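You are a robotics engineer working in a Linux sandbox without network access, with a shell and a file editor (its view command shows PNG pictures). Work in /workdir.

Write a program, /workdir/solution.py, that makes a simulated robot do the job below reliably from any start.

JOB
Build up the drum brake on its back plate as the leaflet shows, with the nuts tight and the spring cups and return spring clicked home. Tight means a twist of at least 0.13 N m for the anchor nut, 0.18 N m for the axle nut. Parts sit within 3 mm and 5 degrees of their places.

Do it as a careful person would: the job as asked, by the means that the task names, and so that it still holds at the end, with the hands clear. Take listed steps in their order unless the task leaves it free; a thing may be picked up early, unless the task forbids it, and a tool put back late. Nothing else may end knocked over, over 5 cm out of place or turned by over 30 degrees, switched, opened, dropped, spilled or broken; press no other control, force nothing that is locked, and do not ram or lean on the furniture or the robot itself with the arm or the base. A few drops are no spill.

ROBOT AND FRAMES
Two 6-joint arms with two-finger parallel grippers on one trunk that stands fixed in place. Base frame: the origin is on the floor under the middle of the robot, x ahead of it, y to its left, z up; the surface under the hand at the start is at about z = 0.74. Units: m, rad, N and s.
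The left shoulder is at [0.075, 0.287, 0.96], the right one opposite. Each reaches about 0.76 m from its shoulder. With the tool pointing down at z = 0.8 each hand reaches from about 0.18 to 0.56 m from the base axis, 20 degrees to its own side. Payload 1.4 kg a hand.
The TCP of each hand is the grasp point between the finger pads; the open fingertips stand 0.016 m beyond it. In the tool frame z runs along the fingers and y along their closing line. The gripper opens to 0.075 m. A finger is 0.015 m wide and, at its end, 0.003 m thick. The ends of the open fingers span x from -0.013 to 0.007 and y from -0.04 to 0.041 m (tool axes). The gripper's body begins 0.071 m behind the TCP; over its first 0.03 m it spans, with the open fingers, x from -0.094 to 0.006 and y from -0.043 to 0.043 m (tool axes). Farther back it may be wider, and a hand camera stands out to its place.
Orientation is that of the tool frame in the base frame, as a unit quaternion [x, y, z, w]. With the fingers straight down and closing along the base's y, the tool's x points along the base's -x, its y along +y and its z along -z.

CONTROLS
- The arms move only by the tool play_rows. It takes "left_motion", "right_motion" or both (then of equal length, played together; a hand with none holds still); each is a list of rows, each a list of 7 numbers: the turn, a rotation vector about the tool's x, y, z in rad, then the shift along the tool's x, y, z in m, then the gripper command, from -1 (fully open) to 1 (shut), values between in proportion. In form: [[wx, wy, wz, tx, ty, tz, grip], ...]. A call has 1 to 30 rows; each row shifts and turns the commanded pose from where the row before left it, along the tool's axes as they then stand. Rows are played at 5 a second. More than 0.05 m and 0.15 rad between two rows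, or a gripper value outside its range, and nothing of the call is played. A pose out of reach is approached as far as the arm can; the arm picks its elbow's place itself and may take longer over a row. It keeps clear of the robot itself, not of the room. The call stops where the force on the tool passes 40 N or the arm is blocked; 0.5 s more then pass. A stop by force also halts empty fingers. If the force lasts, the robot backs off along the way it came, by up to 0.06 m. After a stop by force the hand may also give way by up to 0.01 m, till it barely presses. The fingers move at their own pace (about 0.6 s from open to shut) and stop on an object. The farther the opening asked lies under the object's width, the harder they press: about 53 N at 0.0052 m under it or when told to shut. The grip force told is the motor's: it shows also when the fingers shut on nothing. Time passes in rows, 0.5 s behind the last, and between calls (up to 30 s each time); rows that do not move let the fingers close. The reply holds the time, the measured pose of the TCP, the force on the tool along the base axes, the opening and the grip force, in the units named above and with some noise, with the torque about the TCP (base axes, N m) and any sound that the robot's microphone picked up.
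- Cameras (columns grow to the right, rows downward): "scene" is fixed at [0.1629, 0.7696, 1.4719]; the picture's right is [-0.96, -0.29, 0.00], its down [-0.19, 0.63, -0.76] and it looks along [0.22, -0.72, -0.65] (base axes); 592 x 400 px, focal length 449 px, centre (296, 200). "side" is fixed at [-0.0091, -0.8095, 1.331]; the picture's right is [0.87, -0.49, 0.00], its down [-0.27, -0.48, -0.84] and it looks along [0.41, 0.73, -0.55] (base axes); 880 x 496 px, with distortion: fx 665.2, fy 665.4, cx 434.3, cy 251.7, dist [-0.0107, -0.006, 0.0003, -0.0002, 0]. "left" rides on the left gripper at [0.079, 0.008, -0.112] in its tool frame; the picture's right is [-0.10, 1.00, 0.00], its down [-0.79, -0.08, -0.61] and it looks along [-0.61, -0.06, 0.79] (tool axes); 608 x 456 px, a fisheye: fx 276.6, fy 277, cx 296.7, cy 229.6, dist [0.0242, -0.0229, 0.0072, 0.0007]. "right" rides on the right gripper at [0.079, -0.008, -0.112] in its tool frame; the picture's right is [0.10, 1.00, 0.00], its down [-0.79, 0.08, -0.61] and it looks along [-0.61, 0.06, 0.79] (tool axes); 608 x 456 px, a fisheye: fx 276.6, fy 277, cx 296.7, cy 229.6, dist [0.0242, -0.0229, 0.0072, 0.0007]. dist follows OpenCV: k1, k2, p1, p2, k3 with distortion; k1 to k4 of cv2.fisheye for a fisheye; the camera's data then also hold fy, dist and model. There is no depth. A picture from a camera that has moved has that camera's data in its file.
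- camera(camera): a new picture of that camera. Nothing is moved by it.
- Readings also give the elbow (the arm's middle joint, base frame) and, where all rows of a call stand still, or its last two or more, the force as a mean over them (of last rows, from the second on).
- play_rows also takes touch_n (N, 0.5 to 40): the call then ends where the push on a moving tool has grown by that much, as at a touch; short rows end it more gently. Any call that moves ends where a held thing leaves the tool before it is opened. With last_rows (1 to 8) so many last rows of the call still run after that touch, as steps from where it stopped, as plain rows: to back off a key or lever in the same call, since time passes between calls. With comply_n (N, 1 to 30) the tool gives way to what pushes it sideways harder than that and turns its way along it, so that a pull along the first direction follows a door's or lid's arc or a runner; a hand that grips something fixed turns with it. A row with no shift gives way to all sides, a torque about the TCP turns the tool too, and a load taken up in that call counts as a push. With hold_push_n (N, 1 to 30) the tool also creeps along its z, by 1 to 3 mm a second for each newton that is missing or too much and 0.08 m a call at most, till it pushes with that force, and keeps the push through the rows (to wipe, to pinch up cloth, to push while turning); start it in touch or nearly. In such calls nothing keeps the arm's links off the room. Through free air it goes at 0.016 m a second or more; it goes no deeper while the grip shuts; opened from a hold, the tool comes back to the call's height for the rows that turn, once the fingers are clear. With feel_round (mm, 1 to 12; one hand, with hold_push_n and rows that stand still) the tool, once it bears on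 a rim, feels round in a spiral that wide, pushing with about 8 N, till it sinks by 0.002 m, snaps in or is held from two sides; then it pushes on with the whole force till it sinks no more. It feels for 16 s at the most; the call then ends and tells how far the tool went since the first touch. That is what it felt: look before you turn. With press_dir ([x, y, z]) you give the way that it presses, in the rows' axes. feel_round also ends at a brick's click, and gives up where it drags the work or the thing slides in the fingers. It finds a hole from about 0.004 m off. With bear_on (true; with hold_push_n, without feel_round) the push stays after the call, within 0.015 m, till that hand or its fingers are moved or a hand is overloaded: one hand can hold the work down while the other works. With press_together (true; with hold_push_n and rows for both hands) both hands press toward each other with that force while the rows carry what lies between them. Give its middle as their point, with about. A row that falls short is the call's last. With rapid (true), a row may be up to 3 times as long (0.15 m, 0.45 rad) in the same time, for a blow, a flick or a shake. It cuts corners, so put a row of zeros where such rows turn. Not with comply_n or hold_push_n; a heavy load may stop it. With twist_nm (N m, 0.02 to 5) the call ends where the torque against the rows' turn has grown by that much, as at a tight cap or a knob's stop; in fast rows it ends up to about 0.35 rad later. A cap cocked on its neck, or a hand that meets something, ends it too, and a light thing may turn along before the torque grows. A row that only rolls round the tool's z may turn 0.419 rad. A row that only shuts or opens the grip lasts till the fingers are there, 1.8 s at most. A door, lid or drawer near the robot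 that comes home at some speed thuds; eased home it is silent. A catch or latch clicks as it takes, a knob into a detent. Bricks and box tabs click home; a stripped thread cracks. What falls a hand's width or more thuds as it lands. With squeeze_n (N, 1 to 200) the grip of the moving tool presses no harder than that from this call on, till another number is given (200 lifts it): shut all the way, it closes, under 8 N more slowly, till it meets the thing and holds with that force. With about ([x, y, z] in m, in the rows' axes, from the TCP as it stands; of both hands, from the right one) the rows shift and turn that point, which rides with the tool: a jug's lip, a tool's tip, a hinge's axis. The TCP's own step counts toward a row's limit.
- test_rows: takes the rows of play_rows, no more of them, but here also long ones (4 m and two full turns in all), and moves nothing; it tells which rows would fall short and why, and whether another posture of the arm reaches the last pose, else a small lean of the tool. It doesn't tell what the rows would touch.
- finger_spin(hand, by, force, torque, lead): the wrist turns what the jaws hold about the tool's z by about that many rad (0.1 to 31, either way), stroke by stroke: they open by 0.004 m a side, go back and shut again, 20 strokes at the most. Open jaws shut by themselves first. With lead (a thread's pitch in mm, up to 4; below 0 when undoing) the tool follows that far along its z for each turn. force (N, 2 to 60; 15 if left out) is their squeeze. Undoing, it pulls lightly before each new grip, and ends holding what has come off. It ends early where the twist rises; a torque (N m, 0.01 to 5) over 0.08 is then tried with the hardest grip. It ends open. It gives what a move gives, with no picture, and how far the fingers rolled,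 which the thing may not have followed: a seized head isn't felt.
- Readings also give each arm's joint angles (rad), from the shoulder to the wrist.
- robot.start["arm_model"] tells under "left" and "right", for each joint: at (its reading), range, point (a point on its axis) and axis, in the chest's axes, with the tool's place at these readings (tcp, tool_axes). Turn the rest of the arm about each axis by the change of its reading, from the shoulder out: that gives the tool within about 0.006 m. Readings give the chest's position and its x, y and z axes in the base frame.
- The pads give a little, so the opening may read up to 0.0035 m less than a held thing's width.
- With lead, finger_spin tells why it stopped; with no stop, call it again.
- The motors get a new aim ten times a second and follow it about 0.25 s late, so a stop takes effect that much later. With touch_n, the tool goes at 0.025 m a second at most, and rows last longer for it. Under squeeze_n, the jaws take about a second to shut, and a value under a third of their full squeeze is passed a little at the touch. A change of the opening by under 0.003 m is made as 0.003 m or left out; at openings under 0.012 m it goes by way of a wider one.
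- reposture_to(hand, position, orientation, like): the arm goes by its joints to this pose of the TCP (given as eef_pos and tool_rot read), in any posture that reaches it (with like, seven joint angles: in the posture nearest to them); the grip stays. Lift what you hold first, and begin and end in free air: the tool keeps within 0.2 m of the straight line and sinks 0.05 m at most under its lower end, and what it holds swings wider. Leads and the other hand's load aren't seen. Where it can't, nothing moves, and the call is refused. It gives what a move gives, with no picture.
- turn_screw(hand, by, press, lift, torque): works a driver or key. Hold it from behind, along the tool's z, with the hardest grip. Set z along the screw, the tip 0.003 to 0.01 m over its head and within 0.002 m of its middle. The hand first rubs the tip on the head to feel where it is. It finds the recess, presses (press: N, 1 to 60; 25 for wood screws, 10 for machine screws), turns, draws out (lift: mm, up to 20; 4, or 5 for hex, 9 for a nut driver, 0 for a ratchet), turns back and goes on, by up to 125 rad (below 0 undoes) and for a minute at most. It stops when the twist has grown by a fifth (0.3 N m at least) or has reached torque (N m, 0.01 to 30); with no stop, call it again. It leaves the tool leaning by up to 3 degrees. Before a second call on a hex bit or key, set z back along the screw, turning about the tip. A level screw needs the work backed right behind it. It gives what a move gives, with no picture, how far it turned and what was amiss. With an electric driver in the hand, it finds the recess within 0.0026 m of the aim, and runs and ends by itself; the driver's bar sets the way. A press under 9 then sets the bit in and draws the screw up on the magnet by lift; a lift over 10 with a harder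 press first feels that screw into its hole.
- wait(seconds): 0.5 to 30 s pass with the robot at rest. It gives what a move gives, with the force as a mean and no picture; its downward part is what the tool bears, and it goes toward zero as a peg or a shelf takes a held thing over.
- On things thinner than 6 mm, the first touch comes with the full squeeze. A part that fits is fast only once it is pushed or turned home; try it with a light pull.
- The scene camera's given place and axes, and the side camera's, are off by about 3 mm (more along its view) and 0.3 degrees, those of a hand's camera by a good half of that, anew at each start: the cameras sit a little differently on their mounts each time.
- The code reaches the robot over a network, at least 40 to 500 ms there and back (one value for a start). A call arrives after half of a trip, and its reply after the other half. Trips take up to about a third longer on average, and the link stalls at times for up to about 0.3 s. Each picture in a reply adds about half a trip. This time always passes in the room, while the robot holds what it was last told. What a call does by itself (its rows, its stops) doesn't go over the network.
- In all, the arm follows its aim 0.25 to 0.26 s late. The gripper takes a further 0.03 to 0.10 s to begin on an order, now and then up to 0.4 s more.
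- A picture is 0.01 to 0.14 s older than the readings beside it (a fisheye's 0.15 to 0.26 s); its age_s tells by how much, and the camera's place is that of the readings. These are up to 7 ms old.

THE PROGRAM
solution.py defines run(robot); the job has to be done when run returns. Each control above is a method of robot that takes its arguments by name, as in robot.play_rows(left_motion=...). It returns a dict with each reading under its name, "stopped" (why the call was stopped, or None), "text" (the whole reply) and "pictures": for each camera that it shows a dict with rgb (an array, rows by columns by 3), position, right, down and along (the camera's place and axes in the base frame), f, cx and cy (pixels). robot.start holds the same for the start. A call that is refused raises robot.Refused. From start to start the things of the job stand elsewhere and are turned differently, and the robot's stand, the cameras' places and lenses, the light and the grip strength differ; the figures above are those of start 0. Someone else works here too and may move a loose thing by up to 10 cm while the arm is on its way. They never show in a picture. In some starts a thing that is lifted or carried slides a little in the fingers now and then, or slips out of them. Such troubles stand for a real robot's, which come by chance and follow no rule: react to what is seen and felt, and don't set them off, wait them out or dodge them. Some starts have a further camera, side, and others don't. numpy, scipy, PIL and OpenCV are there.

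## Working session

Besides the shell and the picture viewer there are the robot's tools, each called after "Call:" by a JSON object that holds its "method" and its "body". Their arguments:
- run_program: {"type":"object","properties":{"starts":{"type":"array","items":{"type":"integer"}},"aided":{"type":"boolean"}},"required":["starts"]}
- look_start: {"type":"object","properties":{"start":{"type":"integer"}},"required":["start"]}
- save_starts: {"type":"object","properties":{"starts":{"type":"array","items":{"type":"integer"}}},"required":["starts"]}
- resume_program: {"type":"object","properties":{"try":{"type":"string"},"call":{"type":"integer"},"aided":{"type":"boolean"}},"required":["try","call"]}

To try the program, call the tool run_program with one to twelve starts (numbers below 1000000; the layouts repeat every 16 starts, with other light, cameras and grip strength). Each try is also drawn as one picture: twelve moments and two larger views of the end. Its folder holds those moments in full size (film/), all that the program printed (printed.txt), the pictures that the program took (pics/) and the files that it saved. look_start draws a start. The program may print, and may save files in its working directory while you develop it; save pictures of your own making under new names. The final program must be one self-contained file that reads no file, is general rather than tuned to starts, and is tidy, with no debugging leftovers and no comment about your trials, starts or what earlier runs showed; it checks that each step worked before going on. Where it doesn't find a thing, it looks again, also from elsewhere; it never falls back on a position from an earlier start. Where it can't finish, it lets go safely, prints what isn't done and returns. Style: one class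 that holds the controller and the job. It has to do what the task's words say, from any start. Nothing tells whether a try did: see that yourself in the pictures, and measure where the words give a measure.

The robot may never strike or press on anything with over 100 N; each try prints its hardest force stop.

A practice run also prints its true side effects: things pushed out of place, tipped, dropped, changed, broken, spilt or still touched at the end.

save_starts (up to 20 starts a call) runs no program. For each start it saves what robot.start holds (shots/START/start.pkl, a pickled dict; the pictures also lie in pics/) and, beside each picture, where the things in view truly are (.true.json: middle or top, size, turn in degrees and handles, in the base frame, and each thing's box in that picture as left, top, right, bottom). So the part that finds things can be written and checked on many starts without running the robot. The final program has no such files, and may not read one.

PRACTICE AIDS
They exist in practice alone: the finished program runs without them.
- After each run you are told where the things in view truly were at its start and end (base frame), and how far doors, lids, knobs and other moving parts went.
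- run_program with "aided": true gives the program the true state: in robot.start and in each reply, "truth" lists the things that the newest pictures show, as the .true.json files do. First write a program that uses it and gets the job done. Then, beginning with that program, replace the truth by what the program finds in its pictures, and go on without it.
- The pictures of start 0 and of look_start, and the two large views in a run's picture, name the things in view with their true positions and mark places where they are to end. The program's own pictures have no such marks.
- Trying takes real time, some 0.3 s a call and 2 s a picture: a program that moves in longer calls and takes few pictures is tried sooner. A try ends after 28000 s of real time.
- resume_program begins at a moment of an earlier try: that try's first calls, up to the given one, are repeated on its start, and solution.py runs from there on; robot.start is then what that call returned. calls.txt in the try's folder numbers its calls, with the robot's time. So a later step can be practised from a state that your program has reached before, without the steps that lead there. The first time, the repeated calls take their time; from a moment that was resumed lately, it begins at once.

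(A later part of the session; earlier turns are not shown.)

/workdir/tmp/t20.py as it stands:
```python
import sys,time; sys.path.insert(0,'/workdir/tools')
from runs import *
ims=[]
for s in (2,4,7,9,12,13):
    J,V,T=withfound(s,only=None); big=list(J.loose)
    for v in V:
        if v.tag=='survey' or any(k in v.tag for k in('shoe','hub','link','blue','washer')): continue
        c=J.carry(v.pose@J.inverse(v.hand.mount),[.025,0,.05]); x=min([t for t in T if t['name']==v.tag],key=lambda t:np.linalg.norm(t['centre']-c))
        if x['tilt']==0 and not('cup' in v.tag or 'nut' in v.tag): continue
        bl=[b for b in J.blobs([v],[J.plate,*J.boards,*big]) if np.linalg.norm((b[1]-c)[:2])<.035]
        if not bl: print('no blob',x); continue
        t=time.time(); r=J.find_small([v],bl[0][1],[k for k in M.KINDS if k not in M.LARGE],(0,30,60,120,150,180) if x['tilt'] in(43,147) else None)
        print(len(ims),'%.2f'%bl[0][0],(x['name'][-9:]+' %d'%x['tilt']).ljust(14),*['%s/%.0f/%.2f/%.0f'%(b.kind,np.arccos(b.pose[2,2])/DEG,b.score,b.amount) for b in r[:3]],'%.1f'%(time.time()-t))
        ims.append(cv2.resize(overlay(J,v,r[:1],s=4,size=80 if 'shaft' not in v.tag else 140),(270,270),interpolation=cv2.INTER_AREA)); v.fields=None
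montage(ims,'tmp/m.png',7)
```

```bash
cd /workdir; export OMP_NUM_THREADS=1 OPENBLAS_NUM_THREADS=1
sed -i 's/overlay(J,v,r\[:1\],/overlay(J,v,r[:1] or [J.laid("cup",np.eye(3),bl[0][1],bl[0][1][2]-.007)],/' tmp/t20.py; python tmp/t20.py
```

```text
0 0.37 pring cup 0    0.5
1 0.54  camshaft 86   anchor nut/89/0.25/67 camshaft/87/0.24/197 cup/92/0.19/91 0.6
no blob {'name': 'brake camshaft', 'centre': [0.363, 0.096, 0.749], 'size': [0.019, 0.042, 0.05], 'yaw': 91.0, 'tilt': 86, 'foot_top_z': [0.738, 0.76]}
2 0.42 nchor nut 0    anchor nut/1/0.56/87 cup/179/0.33/126 cup/89/0.25/114 0.5
3 0.50 pring cup 0    cup/1/0.39/125 cup/178/0.36/112 anchor nut/0/0.23/74 0.6
4 0.60 chor bush 90   anchor bush/87/0.39/80 axle nut/1/0.16/129 0.3
no blob {'name': 'spring cup', 'centre': [0.726, 0.154, 0.756], 'size': [0.019, 0.019, 0.009], 'yaw': 157.0, 'tilt': 0, 'foot_top_z': [0.752, 0.761]}
5 0.59 pring cup 0    cup/0/0.54/135 cup/178/0.34/136 cup/91/0.23/106 0.5
6 0.55 pring cup 0    cup/1/0.53/127 cup/179/0.43/134 roller/3/0.24/100 0.5
7 0.54 nchor nut 0    anchor nut/0/0.49/89 cup/179/0.28/129 cup/2/0.21/126 0.5
8 0.49 am roller 43   roller/0/0.53/86 roller/179/0.52/86 cup/150/0.36/123 1.9
9 0.57 pring cup 0    cup/1/0.39/129 roller/88/0.31/84 anchor nut/88/0.26/67 0.5
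10 0.54 pring cup 0    cup/2/0.45/130 cup/178/0.29/118 anchor nut/90/0.23/59 0.5
11 0.58 chor bush 90   anchor bush/93/0.31/86 axle nut/93/0.26/102 0.3
12 0.56 pring cup 0    cup/1/0.53/125 cup/93/0.35/136 cup/178/0.31/134 0.6
13 0.60 am roller 90   roller/90/0.22/87 cup/88/0.19/50 roller/0/0.16/98 0.5
14 0.59 pring cup 0    cup/0/0.48/132 cup/179/0.29/134 anchor nut/89/0.22/78 0.5
15 0.52  cam bush 147  cam bush/151/0.38/175 cam bush/30/0.26/156 anchor bush/151/0.24/98 1.1
16 0.61 am roller 90   anchor nut/94/0.35/66 roller/90/0.19/97 anchor nut/1/0.16/84 0.5
17 0.60 pring cup 0    cup/1/0.63/109 cup/179/0.39/116 anchor nut/0/0.26/70 0.6
18 0.45 nchor nut 0    anchor nut/0/0.55/87 cup/179/0.31/127 cup/0/0.22/123 0.6
19 0.58  cam bush 180  cam bush/177/0.41/168 axle nut/89/0.27/91 cam bush/2/0.22/149 0.3
20 0.58 pring cup 0    cup/0/0.45/91 cup/177/0.29/104 anchor nut/1/0.26/66 0.6
21 0.61 pring cup 0    cup/1/0.53/129 cup/178/0.38/129 anchor nut/0/0.24/92 0.6
```

```bash
cd /workdir; ls; wc -l src/*.py tools/*.py exp/*.py; cat src/00_head.py src/05_class.py src/10_geom.py
```

```text
exp
pics
runs
shots
solution.py
src
start0
tmp
tools
    14 src/00_head.py
    77 src/05_class.py
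   170 src/10_geom.py
    59 src/15_shapes.py
   156 src/20_vision.py
   172 src/30_arm.py
   126 src/40_calib.py
   177 src/50_move.py
   282 src/60_find.py
    44 tools/ba0.py
    57 tools/ba1.py
    48 tools/base.py
     6 tools/build.py
    25 tools/dev.py
     7 tools/ed.py
    23 tools/fake.py
    54 tools/geo.py
    34 tools/harness.py
    42 tools/kin2.py
    37 tools/kinfit.py
    18 tools/layout0.py
    19 tools/montage.py
    36 tools/pfit.py
    66 tools/platefit.py
    19 tools/plot.py
    52 tools/runs.py
    36 tools/shapeba.py
    18 exp/survey.py
  1874 total
"""Builds up the drum brake on its back plate with two soft arms and their hand cameras."""
from types import SimpleNamespace as Record

import cv2
import numpy as np
from scipy.spatial.transform import Rotation

MM = 0.001
DEG = np.pi / 180
HANDS = ("left", "right")
SIDE = {"left": -1, "right": 1}
UP = np.array([0.0, 0.0, 1.0])
DOWN = np.diag([-1.0, 1.0, -1.0])

# The arm: joint limits, the dead band that friction gives each joint, and the signs of the dither that beats it.
JOINT_LOW = np.array([-2.583, -1.535, 0.46, -1.535, 0.035, -2.059])
JOINT_HIGH = np.array([3.019, 2.059, 3.054, 1.535, 3.106, 2.059])
JOINT_MIDDLE = np.array([0.3, 0.7, 1.5, 1.0, 1.57, 0.0])
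PLAY = np.array([0.4, 1.6, 1.2, 0.85, 0.8, 0.75]) * DEG
DITHER = PLAY * [1, 1, -1, 1, 1, 1]
WRIST_TO_TCP = np.array([0.044, 0.0, 0.1663])
FULL_OPENING = 0.075
CAMERA_MOUNT = {"left": (0.079, 0.008, -0.1118, -0.4964, -0.5470, 1.6018),
                "right": (0.079, -0.008, -0.1118, -0.5345, -0.4838, 1.4152)}

# A finger in the tool frame, in mm: along z, the span in x and the thickness; and its two outlines as the camera sees them.
FINGER = np.array([[16, -6, 5.5, 3], [10, -10, 6.5, 3.5], [0, -17, 7, 5], [-10, -24, 8, 6.5], [-30, -38, 9, 13],
                   [-45, -52, 10, 20], [-62, -90, 11, 28]])
FINGER_LINES = (((-0.5, -0.3, 16.4), (-7.5, 0, 13.9), (-13.5, -0.5, 4.9), (-33.5, -0.4, -25.1)),
                ((3.5, 4.7, 14.9), (6.5, 5, -0.1), (7.5, 5.6, -10.1), (8, 8.5, -20.1), (8.5, 12.2, -30.1), (9.5, 17.2, -45.1)))

# Hand stances: x, y toward the hand's own side, z, heading toward that side and tilt (degrees).
PARKED = (0.3, 0.4, 0.98, 15, 5)
SURVEY = ((0.3, 0.44, 0.95, 10, 3), (0.3, 0.26, 0.95, -10, 3), (0.3, 0.07, 0.95, -25, 5), (0.43, 0.07, 0.95, -25, 18),
          (0.45, 0.25, 0.95, -20, 14), (0.45, 0.43, 0.95, 15, 16), (0.57, 0.41, 0.95, 5, 33), (0.57, 0.25, 0.95, -10, 32),
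          (0.54, 0.08, 0.95, -20, 35))

TABLE_GUESS = 0.74
PLATE_HEIGHT = 0.052
BOARD_HEIGHT = 0.012
WORK_AREA = (0.17, 0.85, -0.65, 0.65)
MAP_CELL = 0.002
BLOB_FLOOR = 0.15

# Places on the plate, the left shoe and the left board, in mm.
SIDES = (1, -1)
ANCHOR_PIN = (-80, 24)
STEADY_PIN = (0, 88)
ROLLER_PIN = (81.9, 22.3)
SPRING_POST = (45.5, 71.8)
CAM_HOLE = (82, 0)
CAMSHAFT_HOLDER = (60.2, 15.3)
RING_RISE = 5.4

# Each kind of part: how many, its colour, its order of symmetry about z (0: round), whether either end may be up,
# and the tilts (degrees, about its y) at which it lies still.
KINDS = {name: Record(count=count, colour=colour, order=order, reversible=reversible, rests=rests)
         for name, count, colour, order, reversible, rests in (
             ("anchor bush", 2, "brass", 0, True, (0, 90)),
             ("cam bush", 1, "brass", 0, False, (0, 180, 75)),
             ("left shoe", 1, "grey", 1, False, (0,)),
             ("right shoe", 1, "grey", 1, False, (0,)),
             ("camshaft", 1, "grey", 2, False, (0, 180, 86)),
             ("roller", 2, "grey", 0, True, (0, 90)),
             ("link", 1, "grey", 2, True, (0,)),
             ("anchor nut", 2, "grey", 6, True, (0, 90)),
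             ("steady spring", 2, "blue", 0, True, (0, 90)),
             ("cup", 2, "grey", 0, False, (0, 180, 90)),
             ("return spring", 1, "red", 2, False, (0, 75, 180)),
             ("hub", 1, "grey", 0, False, (0,)),
             ("washer", 1, "grey", 0, True, (0,)),
             ("axle nut", 1, "brass", 6, True, (0, 90)))}
LARGE = ("left shoe", "right shoe", "hub", "return spring", "link")

EDGE_FLOOR = 2.5
GRAIN_FLOOR = 5.0
EDGE_NOISE = 0.7


class BrakeBuilder:
    """Controller and job: sees the parts, plans the grips and builds up the brake."""

    def __init__(self, robot):
        self.robot = robot
        self.hands = [self.make_hand(name) for name in HANDS]
        self.take_reply(robot.start)
        self.shapes = self.make_shapes()
        self.plate = Record(kind="plate", shape=self.shapes["plate"], pose=self.frame((0.5, 0, TABLE_GUESS + PLATE_HEIGHT)))
        self.plate_guess = self.plate.pose[:3, 3].copy()
        self.boards, self.loose, self.mounted, self.sightings = [], [], [], []

    # ------------------------------------------------------------------ frames and shapes

    @staticmethod
    def frame(position=(0, 0, 0), turn=(0, 0, 0)):
        """A 4 x 4 pose from a position and a rotation vector or matrix."""
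        pose = np.eye(4)
        turn = np.array(turn, float)
        pose[:3, :3] = turn if turn.ndim == 2 else cv2.Rodrigues(turn)[0]
        pose[:3, 3] = position
        return pose

    @staticmethod
    def inverse(pose):
        back = np.eye(4)
        back[:3, :3] = pose[:3, :3].T
        back[:3, 3] = -pose[:3, 3] @ pose[:3, :3]
        return back

    @staticmethod
    def carry(pose, points):
        return np.asarray(points) @ pose[:3, :3].T + pose[:3, 3]

    @staticmethod
    def twist(pose):
        """Shift and rotation vector of a pose, as six numbers."""
        return np.r_[pose[:3, 3], Rotation.from_matrix(pose[:3, :3]).as_rotvec()]

    @staticmethod
    def arc(radius, start=0.0, end=360.0, at=(0, 0)):
        """Points of an arc; lengths in mm, angles in degrees."""
        count = int(np.clip(abs(end - start) * DEG * radius / 1.2, abs(end - start) / 15, abs(end - start) / 1.5))
        angles = np.linspace(start, end, count + 1, endpoint=abs(end - start) < 360) * DEG
        return np.c_[np.cos(angles), np.sin(angles)] * radius + at

    @staticmethod
    def prism(outline, low, high, *holes):
        """An upright prism (given in mm) with its outlines and a table of signed distances."""
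        size = np.ptp(outline, axis=0).max() * MM
        loops = []
        for loop in (outline, *holes):
            loop = np.array(loop, float) * MM
            ahead = np.roll(loop, -1, axis=0)
            pieces = np.ceil(np.linalg.norm(ahead - loop, axis=1) / max(1.5 * MM, size / 70)).astype(int)
            loop = np.vstack([np.linspace(a, b, n, endpoint=False) for a, b, n in zip(loop, ahead, pieces)])
            area = cv2.contourArea(loop.astype(np.float32), True)
            loops.append(loop if (area > 0) == (not loops) else loop[::-1])
        cell = max(0.15 * MM, size / 450)
        margin = min(size, 20 * MM)
        corner = loops[0].min(0) - margin
        columns, rows = ((loops[0].max(0) + margin - corner) / cell).astype(int) + 1
        inside = np.zeros((rows, columns), np.uint8)
        cv2.fillPoly(inside, [np.round((loop - corner) / cell * 16).astype(np.int32) for loop in loops], 1, shift=4)
        table = (cv2.distanceTransform(1 - inside, cv2.DIST_L2, 5)
                 - np.maximum(cv2.distanceTransform(inside, cv2.DIST_L2, 5) - 1, 0)) * cell
        middle = (loops[0].min(0) + loops[0].max(0)) / 2
        return Record(loops=loops, low=low * MM, high=high * MM, cell=cell, corner=corner, table=table.astype(np.float16),
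                      middle=middle, radius=np.linalg.norm(loops[0] - middle, axis=1).max())

    def tube(self, outer, low, high, bore=0.0, at=(0, 0)):
        return self.prism(self.arc(outer / 2, at=at), low, high, *([self.arc(bore / 2, at=at)] if bore else []))

    @staticmethod
    def shape(*prisms):
        """A rigid shape of prisms, with all their outline segments in flat arrays."""
        starts, ends, spans, follows = [], [], [], []
        for prism in prisms:
            for loop in prism.loops:
                follows.append(np.roll(np.arange(len(loop)), -1) + sum(map(len, starts)))
                starts.append(loop)
                ends.append(np.roll(loop, -1, axis=0))
                spans.append(np.tile([prism.low, prism.high], (len(loop), 1)))
        starts, ends, spans = np.vstack(starts), np.vstack(ends), np.vstack(spans)
        along = (ends - starts) / np.linalg.norm(ends - starts, axis=1, keepdims=True)
        balls = np.vstack([np.c_[ends, spans[:, level], np.zeros(len(ends))] for level in (0, 1)])
        low, high = balls[:, :3].min(0), balls[:, :3].max(0)
        return Record(prisms=prisms, middles=(starts + ends) / 2, ends=ends, along=along, spans=spans, balls=balls,
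                      follows=np.concatenate(follows), low=low, high=high, centre=(low + high) / 2)

    @staticmethod
    def rods(*lines):
        """A shape of round rods, each given in mm as its radius and the points that it runs through."""
        balls, directions = [], []
        for radius, line in lines:
            for a, b in zip(np.array(line[:-1]) * MM, np.array(line[1:]) * MM):
                length = np.linalg.norm(b - a)
                count = int(np.ceil(length / (1.5 * MM)))
                balls.append(np.c_[a + np.outer((np.arange(count) + 0.5) / count, b - a), np.full(count, radius * MM)])
                directions.append(np.tile((b - a) / length, (count, 1)))
        balls = np.vstack(balls)
        low, high = (balls[:, :3] - balls[:, 3:]).min(0), (balls[:, :3] + balls[:, 3:]).max(0)
        return Record(prisms=(), balls=balls, directions=np.vstack(directions), low=low, high=high, centre=(low + high) / 2)

    @staticmethod
    def outline_distance(prism, points):
        """Signed distance of points from a prism's outline, seen along its axis."""
        cells = (points[..., :2] - prism.corner) / prism.cell
        kept = np.clip(cells, 0, np.array(prism.table.shape[::-1]) - 1)
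        index = (kept + 0.5).astype(int)
        near = prism.table[index[..., 1], index[..., 0]].astype(float)
        beyond = np.hypot(*np.moveaxis(cells - kept, -1, 0)) * prism.cell
        far = np.hypot(*np.moveaxis(points[..., :2] - prism.middle, -1, 0)) - prism.radius
        return np.where(beyond > 0, np.maximum(np.hypot(near, beyond), far), near)

    def distance(self, bodies, points, limit=0.03):
        """Signed distance of each point from the nearest of the bodies, up to a limit."""
        flat = points.reshape(-1, 3)
        nearest = np.full(len(flat), limit)
        for body in bodies:
            local = self.carry(self.inverse(body.pose), flat)
            close = np.flatnonzero(np.all((local > body.shape.low - limit) & (local < body.shape.high + limit), axis=1))
            if len(close):
                local = local[close]
                for ball in () if body.shape.prisms else body.shape.balls[::2]:
                    nearest[close] = np.minimum(nearest[close], np.linalg.norm(local - ball[:3], axis=1) - ball[3])
                for prism in body.shape.prisms:
                    across = self.outline_distance(prism, local)
                    along = np.maximum(prism.low - local[:, 2], local[:, 2] - prism.high)
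                    gap = np.hypot(np.maximum(across, 0), np.maximum(along, 0)) + np.minimum(np.maximum(across, along), 0)
                    nearest[close] = np.minimum(nearest[close], gap)
        return nearest.reshape(points.shape[:-1])

    def hidden(self, bodies, points, eye):
        """Which points the bodies hide from the eye."""
        covered = np.zeros(len(points), bool)
        steps = np.array([0.04, 0.2, 0.35, 0.5, 0.65, 0.8, 0.96])
        for body in bodies:
            back = self.inverse(body.pose)
            local = self.carry(back, points)
            ray = self.carry(back, eye) - local + 1e-9
            flat = (ray[:, :2] ** 2).sum(1)
            for prism in body.shape.prisms:
                offset = prism.middle - local[:, :2]
                mid = (offset * ray[:, :2]).sum(1) / flat
                half = np.sqrt(np.maximum(mid ** 2 - ((offset ** 2).sum(1) - prism.radius ** 2) / flat, 0))
                levels = (np.array([[prism.low + 0.1 * MM], [prism.high - 0.1 * MM]]) - local[:, 2]) / ray[:, 2]
                enter = np.maximum(np.maximum(levels.min(0), mid - half), 0)
                leave = np.minimum(np.minimum(levels.max(0), mid + half), 1)
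                hit = np.flatnonzero((leave > enter) & ~covered)
                if len(hit):
                    share = enter[hit, None] + (leave - enter)[hit, None] * steps
                    samples = local[hit, None] + ray[hit, None] * share[..., None]
                    covered[hit] = self.outline_distance(prism, samples).min(1) < -0.1 * MM - prism.cell
        return covered

    def contour(self, body, eye):
        """A body's edges and silhouettes that face the eye: points, directions and ways to the nearer twin edge."""
        shape, turn = body.shape, body.pose[:3, :3].T
        local = self.carry(self.inverse(body.pose), eye)
        if not shape.prisms:
            aside = np.cross(shape.directions, local - shape.balls[:, :3])
            aside *= shape.balls[:, 3:] / np.linalg.norm(aside, axis=1, keepdims=True)
            points = np.vstack([shape.balls[:, :3] + aside, shape.balls[:, :3] - aside])
            return self.carry(body.pose, points), np.tile(shape.directions @ turn, (2, 1)), np.zeros_like(points)
        sight = local[:2] - shape.middles
        facing = sight[:, 0] * shape.along[:, 1] > sight[:, 1] * shape.along[:, 0]
        points, directions, twins = [], [], []
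        for level, exposed in ((0, local[2] < shape.spans[:, 0]), (1, local[2] > shape.spans[:, 1])):
            seen = np.flatnonzero(facing | exposed)
            twins.append(np.outer((shape.spans[seen, 1 - level] - shape.spans[seen, level]) * ~exposed[seen], UP))
            points.append(np.c_[shape.middles[seen], shape.spans[seen, level]])
            directions.append(np.c_[shape.along[seen], np.zeros(len(seen))])
        for index in np.flatnonzero(facing != facing[shape.follows]):
            low, high = shape.spans[index]
            count = max(1, int((high - low) / (1.5 * MM)))
            heights = low + (np.arange(count) + 0.5) * (high - low) / count
            points.append(np.c_[np.tile(shape.ends[index], (count, 1)), heights])
            directions.append(np.tile(UP, (count, 1)))
            twins.append(np.zeros((count, 3)))
        return self.carry(body.pose, np.vstack(points)), np.vstack(directions) @ turn, np.vstack(twins) @ turn
```

```bash
cd /workdir; cat src/15_shapes.py src/20_vision.py
```

```text
    @staticmethod
    def box(x0, x1, y0, y1):
        return np.array([(x0, y0), (x1, y0), (x1, y1), (x0, y1)], float)

    def nut_shape(self, flats, height, bore):
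        corners = np.arange(30, 360, 60) * DEG
        return self.shape(self.prism(np.c_[np.cos(corners), np.sin(corners)] * flats / 3 ** 0.5, 0, height, self.arc(bore / 2)))

    def shoe_shape(self, side):
        """A shoe about the plate's middle: web, rim, lining, roller pin and spring post."""
        arc, prism, mirror = self.arc, self.prism, np.array([1, side])
        eye, hole, nose, post = np.array([ANCHOR_PIN, STEADY_PIN, ROLLER_PIN, SPRING_POST])
        web = np.vstack([arc(72, 33, 148), arc(16.6, -10, -180, eye), arc(107, 148, 32), arc(11, 0, -132, nose)])
        rim = np.vstack([arc(110, 32, 148), arc(107, 148, 32)])
        lining = np.vstack([arc(114.5, 37.6, 142.4), arc(110, 142.4, 37.6)])
        return self.shape(prism(web * mirror, 15, 19, arc(9.25, at=eye) * mirror, arc(4.3, at=hole) * mirror),
                          prism(rim * mirror, 0, 34), prism(lining * mirror, 0, 34),
                          self.tube(7.8, 19, 31.5, at=nose * mirror), self.tube(4.6, 19, 28.5, at=post * mirror))

    def return_spring_shape(self):
        """The coil along y, and the wires and rings that run on from its top."""
        reach, ring = SPRING_POST[1], np.c_[self.arc(5.4, 0, 359), np.full(len(self.arc(5.4, 0, 359)), RING_RISE)]
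        wires = [[(0, 41 * side, RING_RISE), (0, (reach - 5.4) * side, RING_RISE)] for side in SIDES]
        rings = [ring + [0, reach * side, 0] for side in SIDES]
        return self.rods((6.4, [(0, -40, 0), (0, 40, 0)]), *[(1.05, line) for line in wires + rings])

    def make_shapes(self):
        """The things of the job, in mm, each as it stands when mounted."""
        tube, prism, shape, arc, box = self.tube, self.prism, self.shape, self.arc, self.box
        anchors, steadies = ([np.multiply(pin, (1, side)) for side in SIDES] for pin in (ANCHOR_PIN, STEADY_PIN))
        head = np.array([(9.3, -21), (9.3, 7.9), (5.7, 16), (-1, 20.4)])
        slab = prism(box(-165, 165, -120, 120), -12, 0)
        return {
            "plate": shape(prism(arc(122), -4, 0, arc(10, at=CAM_HOLE)), tube(60, 0, 4.2), tube(33.3, 4.2, 26),
                           tube(20, 26, 74), tube(16, 74, 96), *[tube(10, 0, 20, at=pin) for pin in anchors],
                           *[tube(9.5, 20, 36, at=pin) for pin in anchors], *[tube(6, 0, 40, at=pin) for pin in steadies]),
            "stand": shape(prism(box(-95, 95, -95, 95), -52, -4)),
            "leaflet": shape(*[prism(box(210 + 0.55 * z, 370, -215, 215), z - 52, z - 22) for z in range(0, 280, 30)]),
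            "left board": shape(slab, tube(30.7, 0, 16, 15.3, CAMSHAFT_HOLDER), tube(36, 0, 7, 21, (-83.2, 88.5)),
                                *[prism(box(-150.4, -126.4, y - 10, y + 10), 0, 16) for y in (-72.5, 72.5)],
                                *[prism(box(-97, -66, y - 3, y + 3), 0, 8) for y in (-55, -75)]),
            "right board": shape(slab, *[prism(box(-125, -94, y - 2, y + 2), 0, 8) for y in (52, 76)]),
            "anchor bush": shape(tube(17, 0, 19, 11.4)),
            "cam bush": shape(tube(18.8, 0, 17, 14.6), tube(28, 17, 21, 14.6)),
            "left shoe": self.shoe_shape(1),
            "right shoe": self.shoe_shape(-1),
            "camshaft": shape(tube(13, 0, 24.4), tube(17.2, 24.4, 36), prism(np.vstack([head, -head]), 36, 50)),
            "roller": shape(tube(20.7, 0, 14, 9.7)),
            "link": shape(prism(np.vstack([arc(12, 0, 180, (0, 24)), arc(12, 180, 360, (0, -24))]), 0, 5,
                                arc(5.8, at=(0, 24)), arc(5.8, at=(0, -24)))),
            "anchor nut": self.nut_shape(16.8, 9.8, 11.2),
            "steady spring": shape(tube(15.6, 0, 12.6, 12)),
            "cup": shape(tube(18.8, 0, 9.2, 14.8), tube(17.5, -0.3, 3.2, 7)),
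            "return spring": self.return_spring_shape(),
            "hub": shape(tube(46.6, 0, 20), tube(96, 20, 29), tube(46.6, 29, 52, 38), tube(38, 29, 52, 25.2), tube(25.2, 0, 52, 21.6)),
            "washer": shape(tube(36, 0, 4.2, 18.1)),
            "axle nut": self.nut_shape(24, 13, 17.2),
        }

    # ------------------------------------------------------------------ pictures

    @staticmethod
    def lens_project(lens, points):
        """Pixels of points that are given in a camera's frame."""
        x, y, z = np.moveaxis(points, -1, 0)
        k = lens.dist
        if lens.fisheye:
            r = np.hypot(x, y) + 1e-12
            angle = np.arctan2(r, z)
            s = np.minimum(angle * angle, 2.5)
            gain = angle * (1 + s * (k[0] + s * (k[1] + s * (k[2] + s * k[3])))) / r
            u, v = x * gain, y * gain
        else:
            a, b = x / np.maximum(z, 1e-3), y / np.maximum(z, 1e-3)
            s = np.minimum(a * a + b * b, 1.0)
            gain = 1 + s * (k[0] + s * (k[1] + s * k[4]))
            u = a * gain + 2 * k[2] * a * b + k[3] * (s + 2 * a * a)
            v = b * gain + k[2] * (s + 2 * b * b) + 2 * k[3] * a * b
        return np.stack([lens.fx * u + lens.cx, lens.fy * v + lens.cy], -1)

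    def project(self, view, points):
        return self.lens_project(view.lens, self.carry(self.inverse(view.pose), points))

    @staticmethod
    def sight_lines(view, pixels):
        """The directions in which a hand's camera sees pixels."""
        lens, k = view.lens, view.lens.dist
        flat = (pixels - [lens.cx, lens.cy]) / [lens.fx, lens.fy]
        angle = bent = np.linalg.norm(flat, axis=-1, keepdims=True) + 1e-9
        for _ in range(3):
            angle = bent / np.polyval([k[3], k[2], k[1], k[0], 1], angle ** 2)
        return np.concatenate([flat / bent * np.sin(angle), np.cos(angle)], -1) @ view.pose[:3, :3].T

    def make_view(self, picture):
        """A picture with its lens, its given pose and its fields of edge strength and direction."""
        lens = Record(fx=picture["f"], fy=picture.get("fy", picture["f"]), cx=picture["cx"], cy=picture["cy"],
                      dist=np.r_[picture.get("dist", []), np.zeros(5)], fisheye=picture.get("model") == "fisheye")
        left, _, right = np.linalg.svd(np.array([picture["right"], picture["down"], picture["along"]], float).T)
        rgb = np.ascontiguousarray(picture["rgb"][..., :3], np.uint8)
        free = np.zeros(rgb.shape[:2], np.uint8)
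        free[3:-3, 3:-3] = 1
        if lens.fisheye:
            rows, columns = np.indices(free.shape)
            free[np.hypot((columns - lens.cx) / lens.fx, (rows - lens.cy) / lens.fy) > 1.06] = 0
        return Record(rgb=rgb, lens=lens, pose=self.frame(picture["position"], left @ right), free=free, fields=None)

    @staticmethod
    def edge_fields(view):
        """Per pixel: colour structure tensor and slope of the light; edge direction (angle doubled) times clarity."""
        if view.fields is None:
            rgb = view.rgb.astype(np.float32)
            light, tone = (cv2.GaussianBlur(image, (0, 0), 0.6) for image in ((rgb / 255) ** 2.2, np.sqrt(rgb + 12) * 20))
            slope = np.sqrt((cv2.Scharr(light, -1, 1, 0) ** 2 + cv2.Scharr(light, -1, 0, 1) ** 2).sum(2))
            gx, gy = cv2.Scharr(tone, -1, 1, 0) / 32, cv2.Scharr(tone, -1, 0, 1) / 32
            xx, yy, xy = (gx * gx).mean(2), (gy * gy).mean(2), (gx * gy).mean(2)
            tensor = np.dstack([xx + yy, xx - yy, 2 * xy, slope])
            crest = (slope / (cv2.dilate(slope, np.ones((3, 3))) + 1e-6)) ** 2
            crest *= np.clip(5 * (1 - cv2.GaussianBlur(slope, (0, 0), 2.5) / (slope + 1e-6)), 0, 1)
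            clarity = crest * view.free / (tensor[..., 0] + GRAIN_FLOOR ** 2)
            view.fields = Record(tensor=tensor, direction=tensor[..., 1:3] * clarity[..., None])
        return view.fields

    @staticmethod
    def sample(image, pixels, mode=cv2.INTER_LINEAR):
        flat = pixels.reshape(-1, 2).astype(np.float32)
        padded = np.zeros((len(flat) // 512 + 1, 512, 2), np.float32)
        padded.reshape(-1, 2)[:len(flat)] = flat
        values = cv2.remap(image, padded, None, mode).reshape(-1, *image.shape[2:])
        return values[:len(flat)].reshape(pixels.shape[:-1] + image.shape[2:])

    def visible_edges(self, view, bodies, others=()):
        """The edge points of the bodies that the view should show, with their pixels and normals."""
        eye = view.pose[:3, 3]
        contours = [self.contour(body, eye) for body in bodies]
        points, directions, twins = (np.concatenate(column) for column in zip(*contours))
        pixels = self.project(view, points)
        keep = np.flatnonzero(self.sample(view.free, pixels, cv2.INTER_NEAREST))
        keep = keep[~self.hidden([*bodies, *others], points[keep], eye)]
        along = self.project(view, points[keep] + directions[keep] * 0.1 * MM) - pixels[keep]
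        length = np.linalg.norm(along, axis=1) + 1e-9
        normals = np.c_[along[:, 1], -along[:, 0]] / length[:, None]
        apart = np.abs(((self.project(view, points[keep] + twins[keep]) - pixels[keep]) * normals).sum(1))
        distinct = np.where(twins[keep].any(1), np.clip((apart - 2) / 4, 0, 0.7), 1)
        return Record(points=points[keep], pixels=pixels[keep], normals=normals, weights=np.minimum(length * 6, 1) * distinct)

    def edge_support(self, view, edges, shifts=((0, 0),), blur=0.0):
        """How well the picture bears out each edge point (-1 to 1), for each shift in pixels."""
        field = self.edge_fields(view).direction
        if blur:
            field = cv2.GaussianBlur(field, (0, 0), blur)
        values = self.sample(field, edges.pixels + np.asarray(shifts, float)[:, None])
        nx, ny = edges.normals.T
        return values[..., 0] * (nx * nx - ny * ny) + values[..., 1] * 2 * nx * ny

    def edge_offsets(self, view, edges, reach):
        """For each edge point the way along its normal to the likeliest edge in the picture, and its worth."""
        steps = np.arange(-np.ceil(2 * reach + 1), np.ceil(2 * reach + 1) + 0.1, 0.5)
        pixels = edges.pixels[:, None] + edges.normals[:, None] * steps[:, None]
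        tensor = self.sample(self.edge_fields(view).tensor, pixels, cv2.INTER_CUBIC)
        nx, ny = edges.normals.T[..., None]
        aligned = tensor[..., 1] * (nx * nx - ny * ny) + tensor[..., 2] * 2 * nx * ny
        before, here, after = tensor[:, :-2, 3], tensor[:, 1:-1, 3], tensor[:, 2:, 3]
        worth = (np.maximum(aligned, 0) / (np.abs(tensor[..., 0]) + EDGE_FLOOR ** 2))[:, 1:-1] ** 2
        worth *= (here >= before) & (here > after) & (self.sample(view.free, pixels[:, 1:-1], cv2.INTER_NEAREST) > 0)
        best = np.argmax(worth * np.abs(tensor[:, 1:-1, 0]) ** 0.15 * np.exp(-0.5 * (steps[1:-1] / reach) ** 2), axis=1)
        pick = np.arange(len(best)), best
        bend = np.minimum(before[pick] - 2 * here[pick] + after[pick], -1e-9)
        fine = np.clip(0.25 * (before[pick] - after[pick]) / bend, -0.25, 0.25)
        return steps[1:-1][best] + fine, worth[pick] * edges.weights

    def edge_slopes(self, view, edges, pivot):
        """How each edge point moves along its normal as the bodies shift and turn in the pivot's axes."""
        gradient = np.stack([((self.project(view, edges.points + axis * 1e-5) - edges.pixels) * edges.normals).sum(1)
                             for axis in pivot[:3, :3].T], 1) / 1e-5
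        return np.c_[gradient, np.cross(self.carry(self.inverse(pivot), edges.points), gradient)]

    def fit(self, bodies, views, pivot, spread, reaches=(3, 2, 1.2, 0.8), others=(), start=np.zeros(6)):
        """The rigid move of the bodies, about the pivot and within its spread, that best fits the views.

        Its score is the mean support of the edges, averaged with that in the direction where it is poorest."""
        prior = np.diag(1 / np.maximum(spread, 1e-6) ** 2)
        state, back = np.array(start, float), self.inverse(pivot)
        for reach in (*reaches, None):
            moved_pivot = pivot @ self.frame(state[:3], state[3:])
            move = moved_pivot @ back
            moved = [Record(shape=body.shape, pose=move @ body.pose) for body in bodies]
            edges = [self.visible_edges(view, moved, others) for view in views]
            axes = self.frame(moved_pivot[:3, 3], pivot[:3, :3])
            slopes = np.vstack([self.edge_slopes(*pair, axes) for pair in zip(views, edges)])
            if reach is None:
                break
            offsets, worth = np.hstack([self.edge_offsets(*pair, reach) for pair in zip(views, edges)])
            step = np.zeros(6)
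            for scale in (reach, reach * 0.6, reach * 0.45):
                weights = worth / (1 + ((offsets - slopes @ step) / scale) ** 2) ** 2 / EDGE_NOISE ** 2
                information = slopes.T @ (slopes * weights[:, None])
                step = np.linalg.solve(information + prior, slopes.T @ (weights * offsets) - prior @ state)
            state = state + step
        support = np.concatenate([self.edge_support(*pair)[0] for pair in zip(views, edges)])
        weights = np.concatenate([edge.weights for edge in edges])
        bearings = np.arctan2(slopes[:, 1], slopes[:, 0]) - np.arange(0, np.pi, np.pi / 6)[:, None]
        facing = weights * np.cos(bearings) ** 4
        score = (support @ weights / (weights.sum() + 8) + (facing @ support / (facing.sum(1) + 3)).min()) / 2
        return Record(move=move, state=state, information=information, amount=weights.sum(), score=score)

    def best_shifts(self, view, edges, span, count=1):
        """The shifts in pixels, within a span, at which the edges match the picture best."""
        step = max(1.0, span / 14)
        line = np.arange(-span, span + 0.1, step)
        shifts = np.stack(np.meshgrid(line, line), -1)
        scores = (self.edge_support(view, edges, shifts.reshape(-1, 2), 0.7 * step) @ edges.weights).reshape(len(line), -1)
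        peaks = np.argwhere(scores >= cv2.dilate(scores, np.ones((3, 3))))
        peaks = sorted(map(tuple, peaks), key=lambda peak: -scores[peak])[:count]
        return [(scores[peak], shifts[peak]) for peak in peaks]
```

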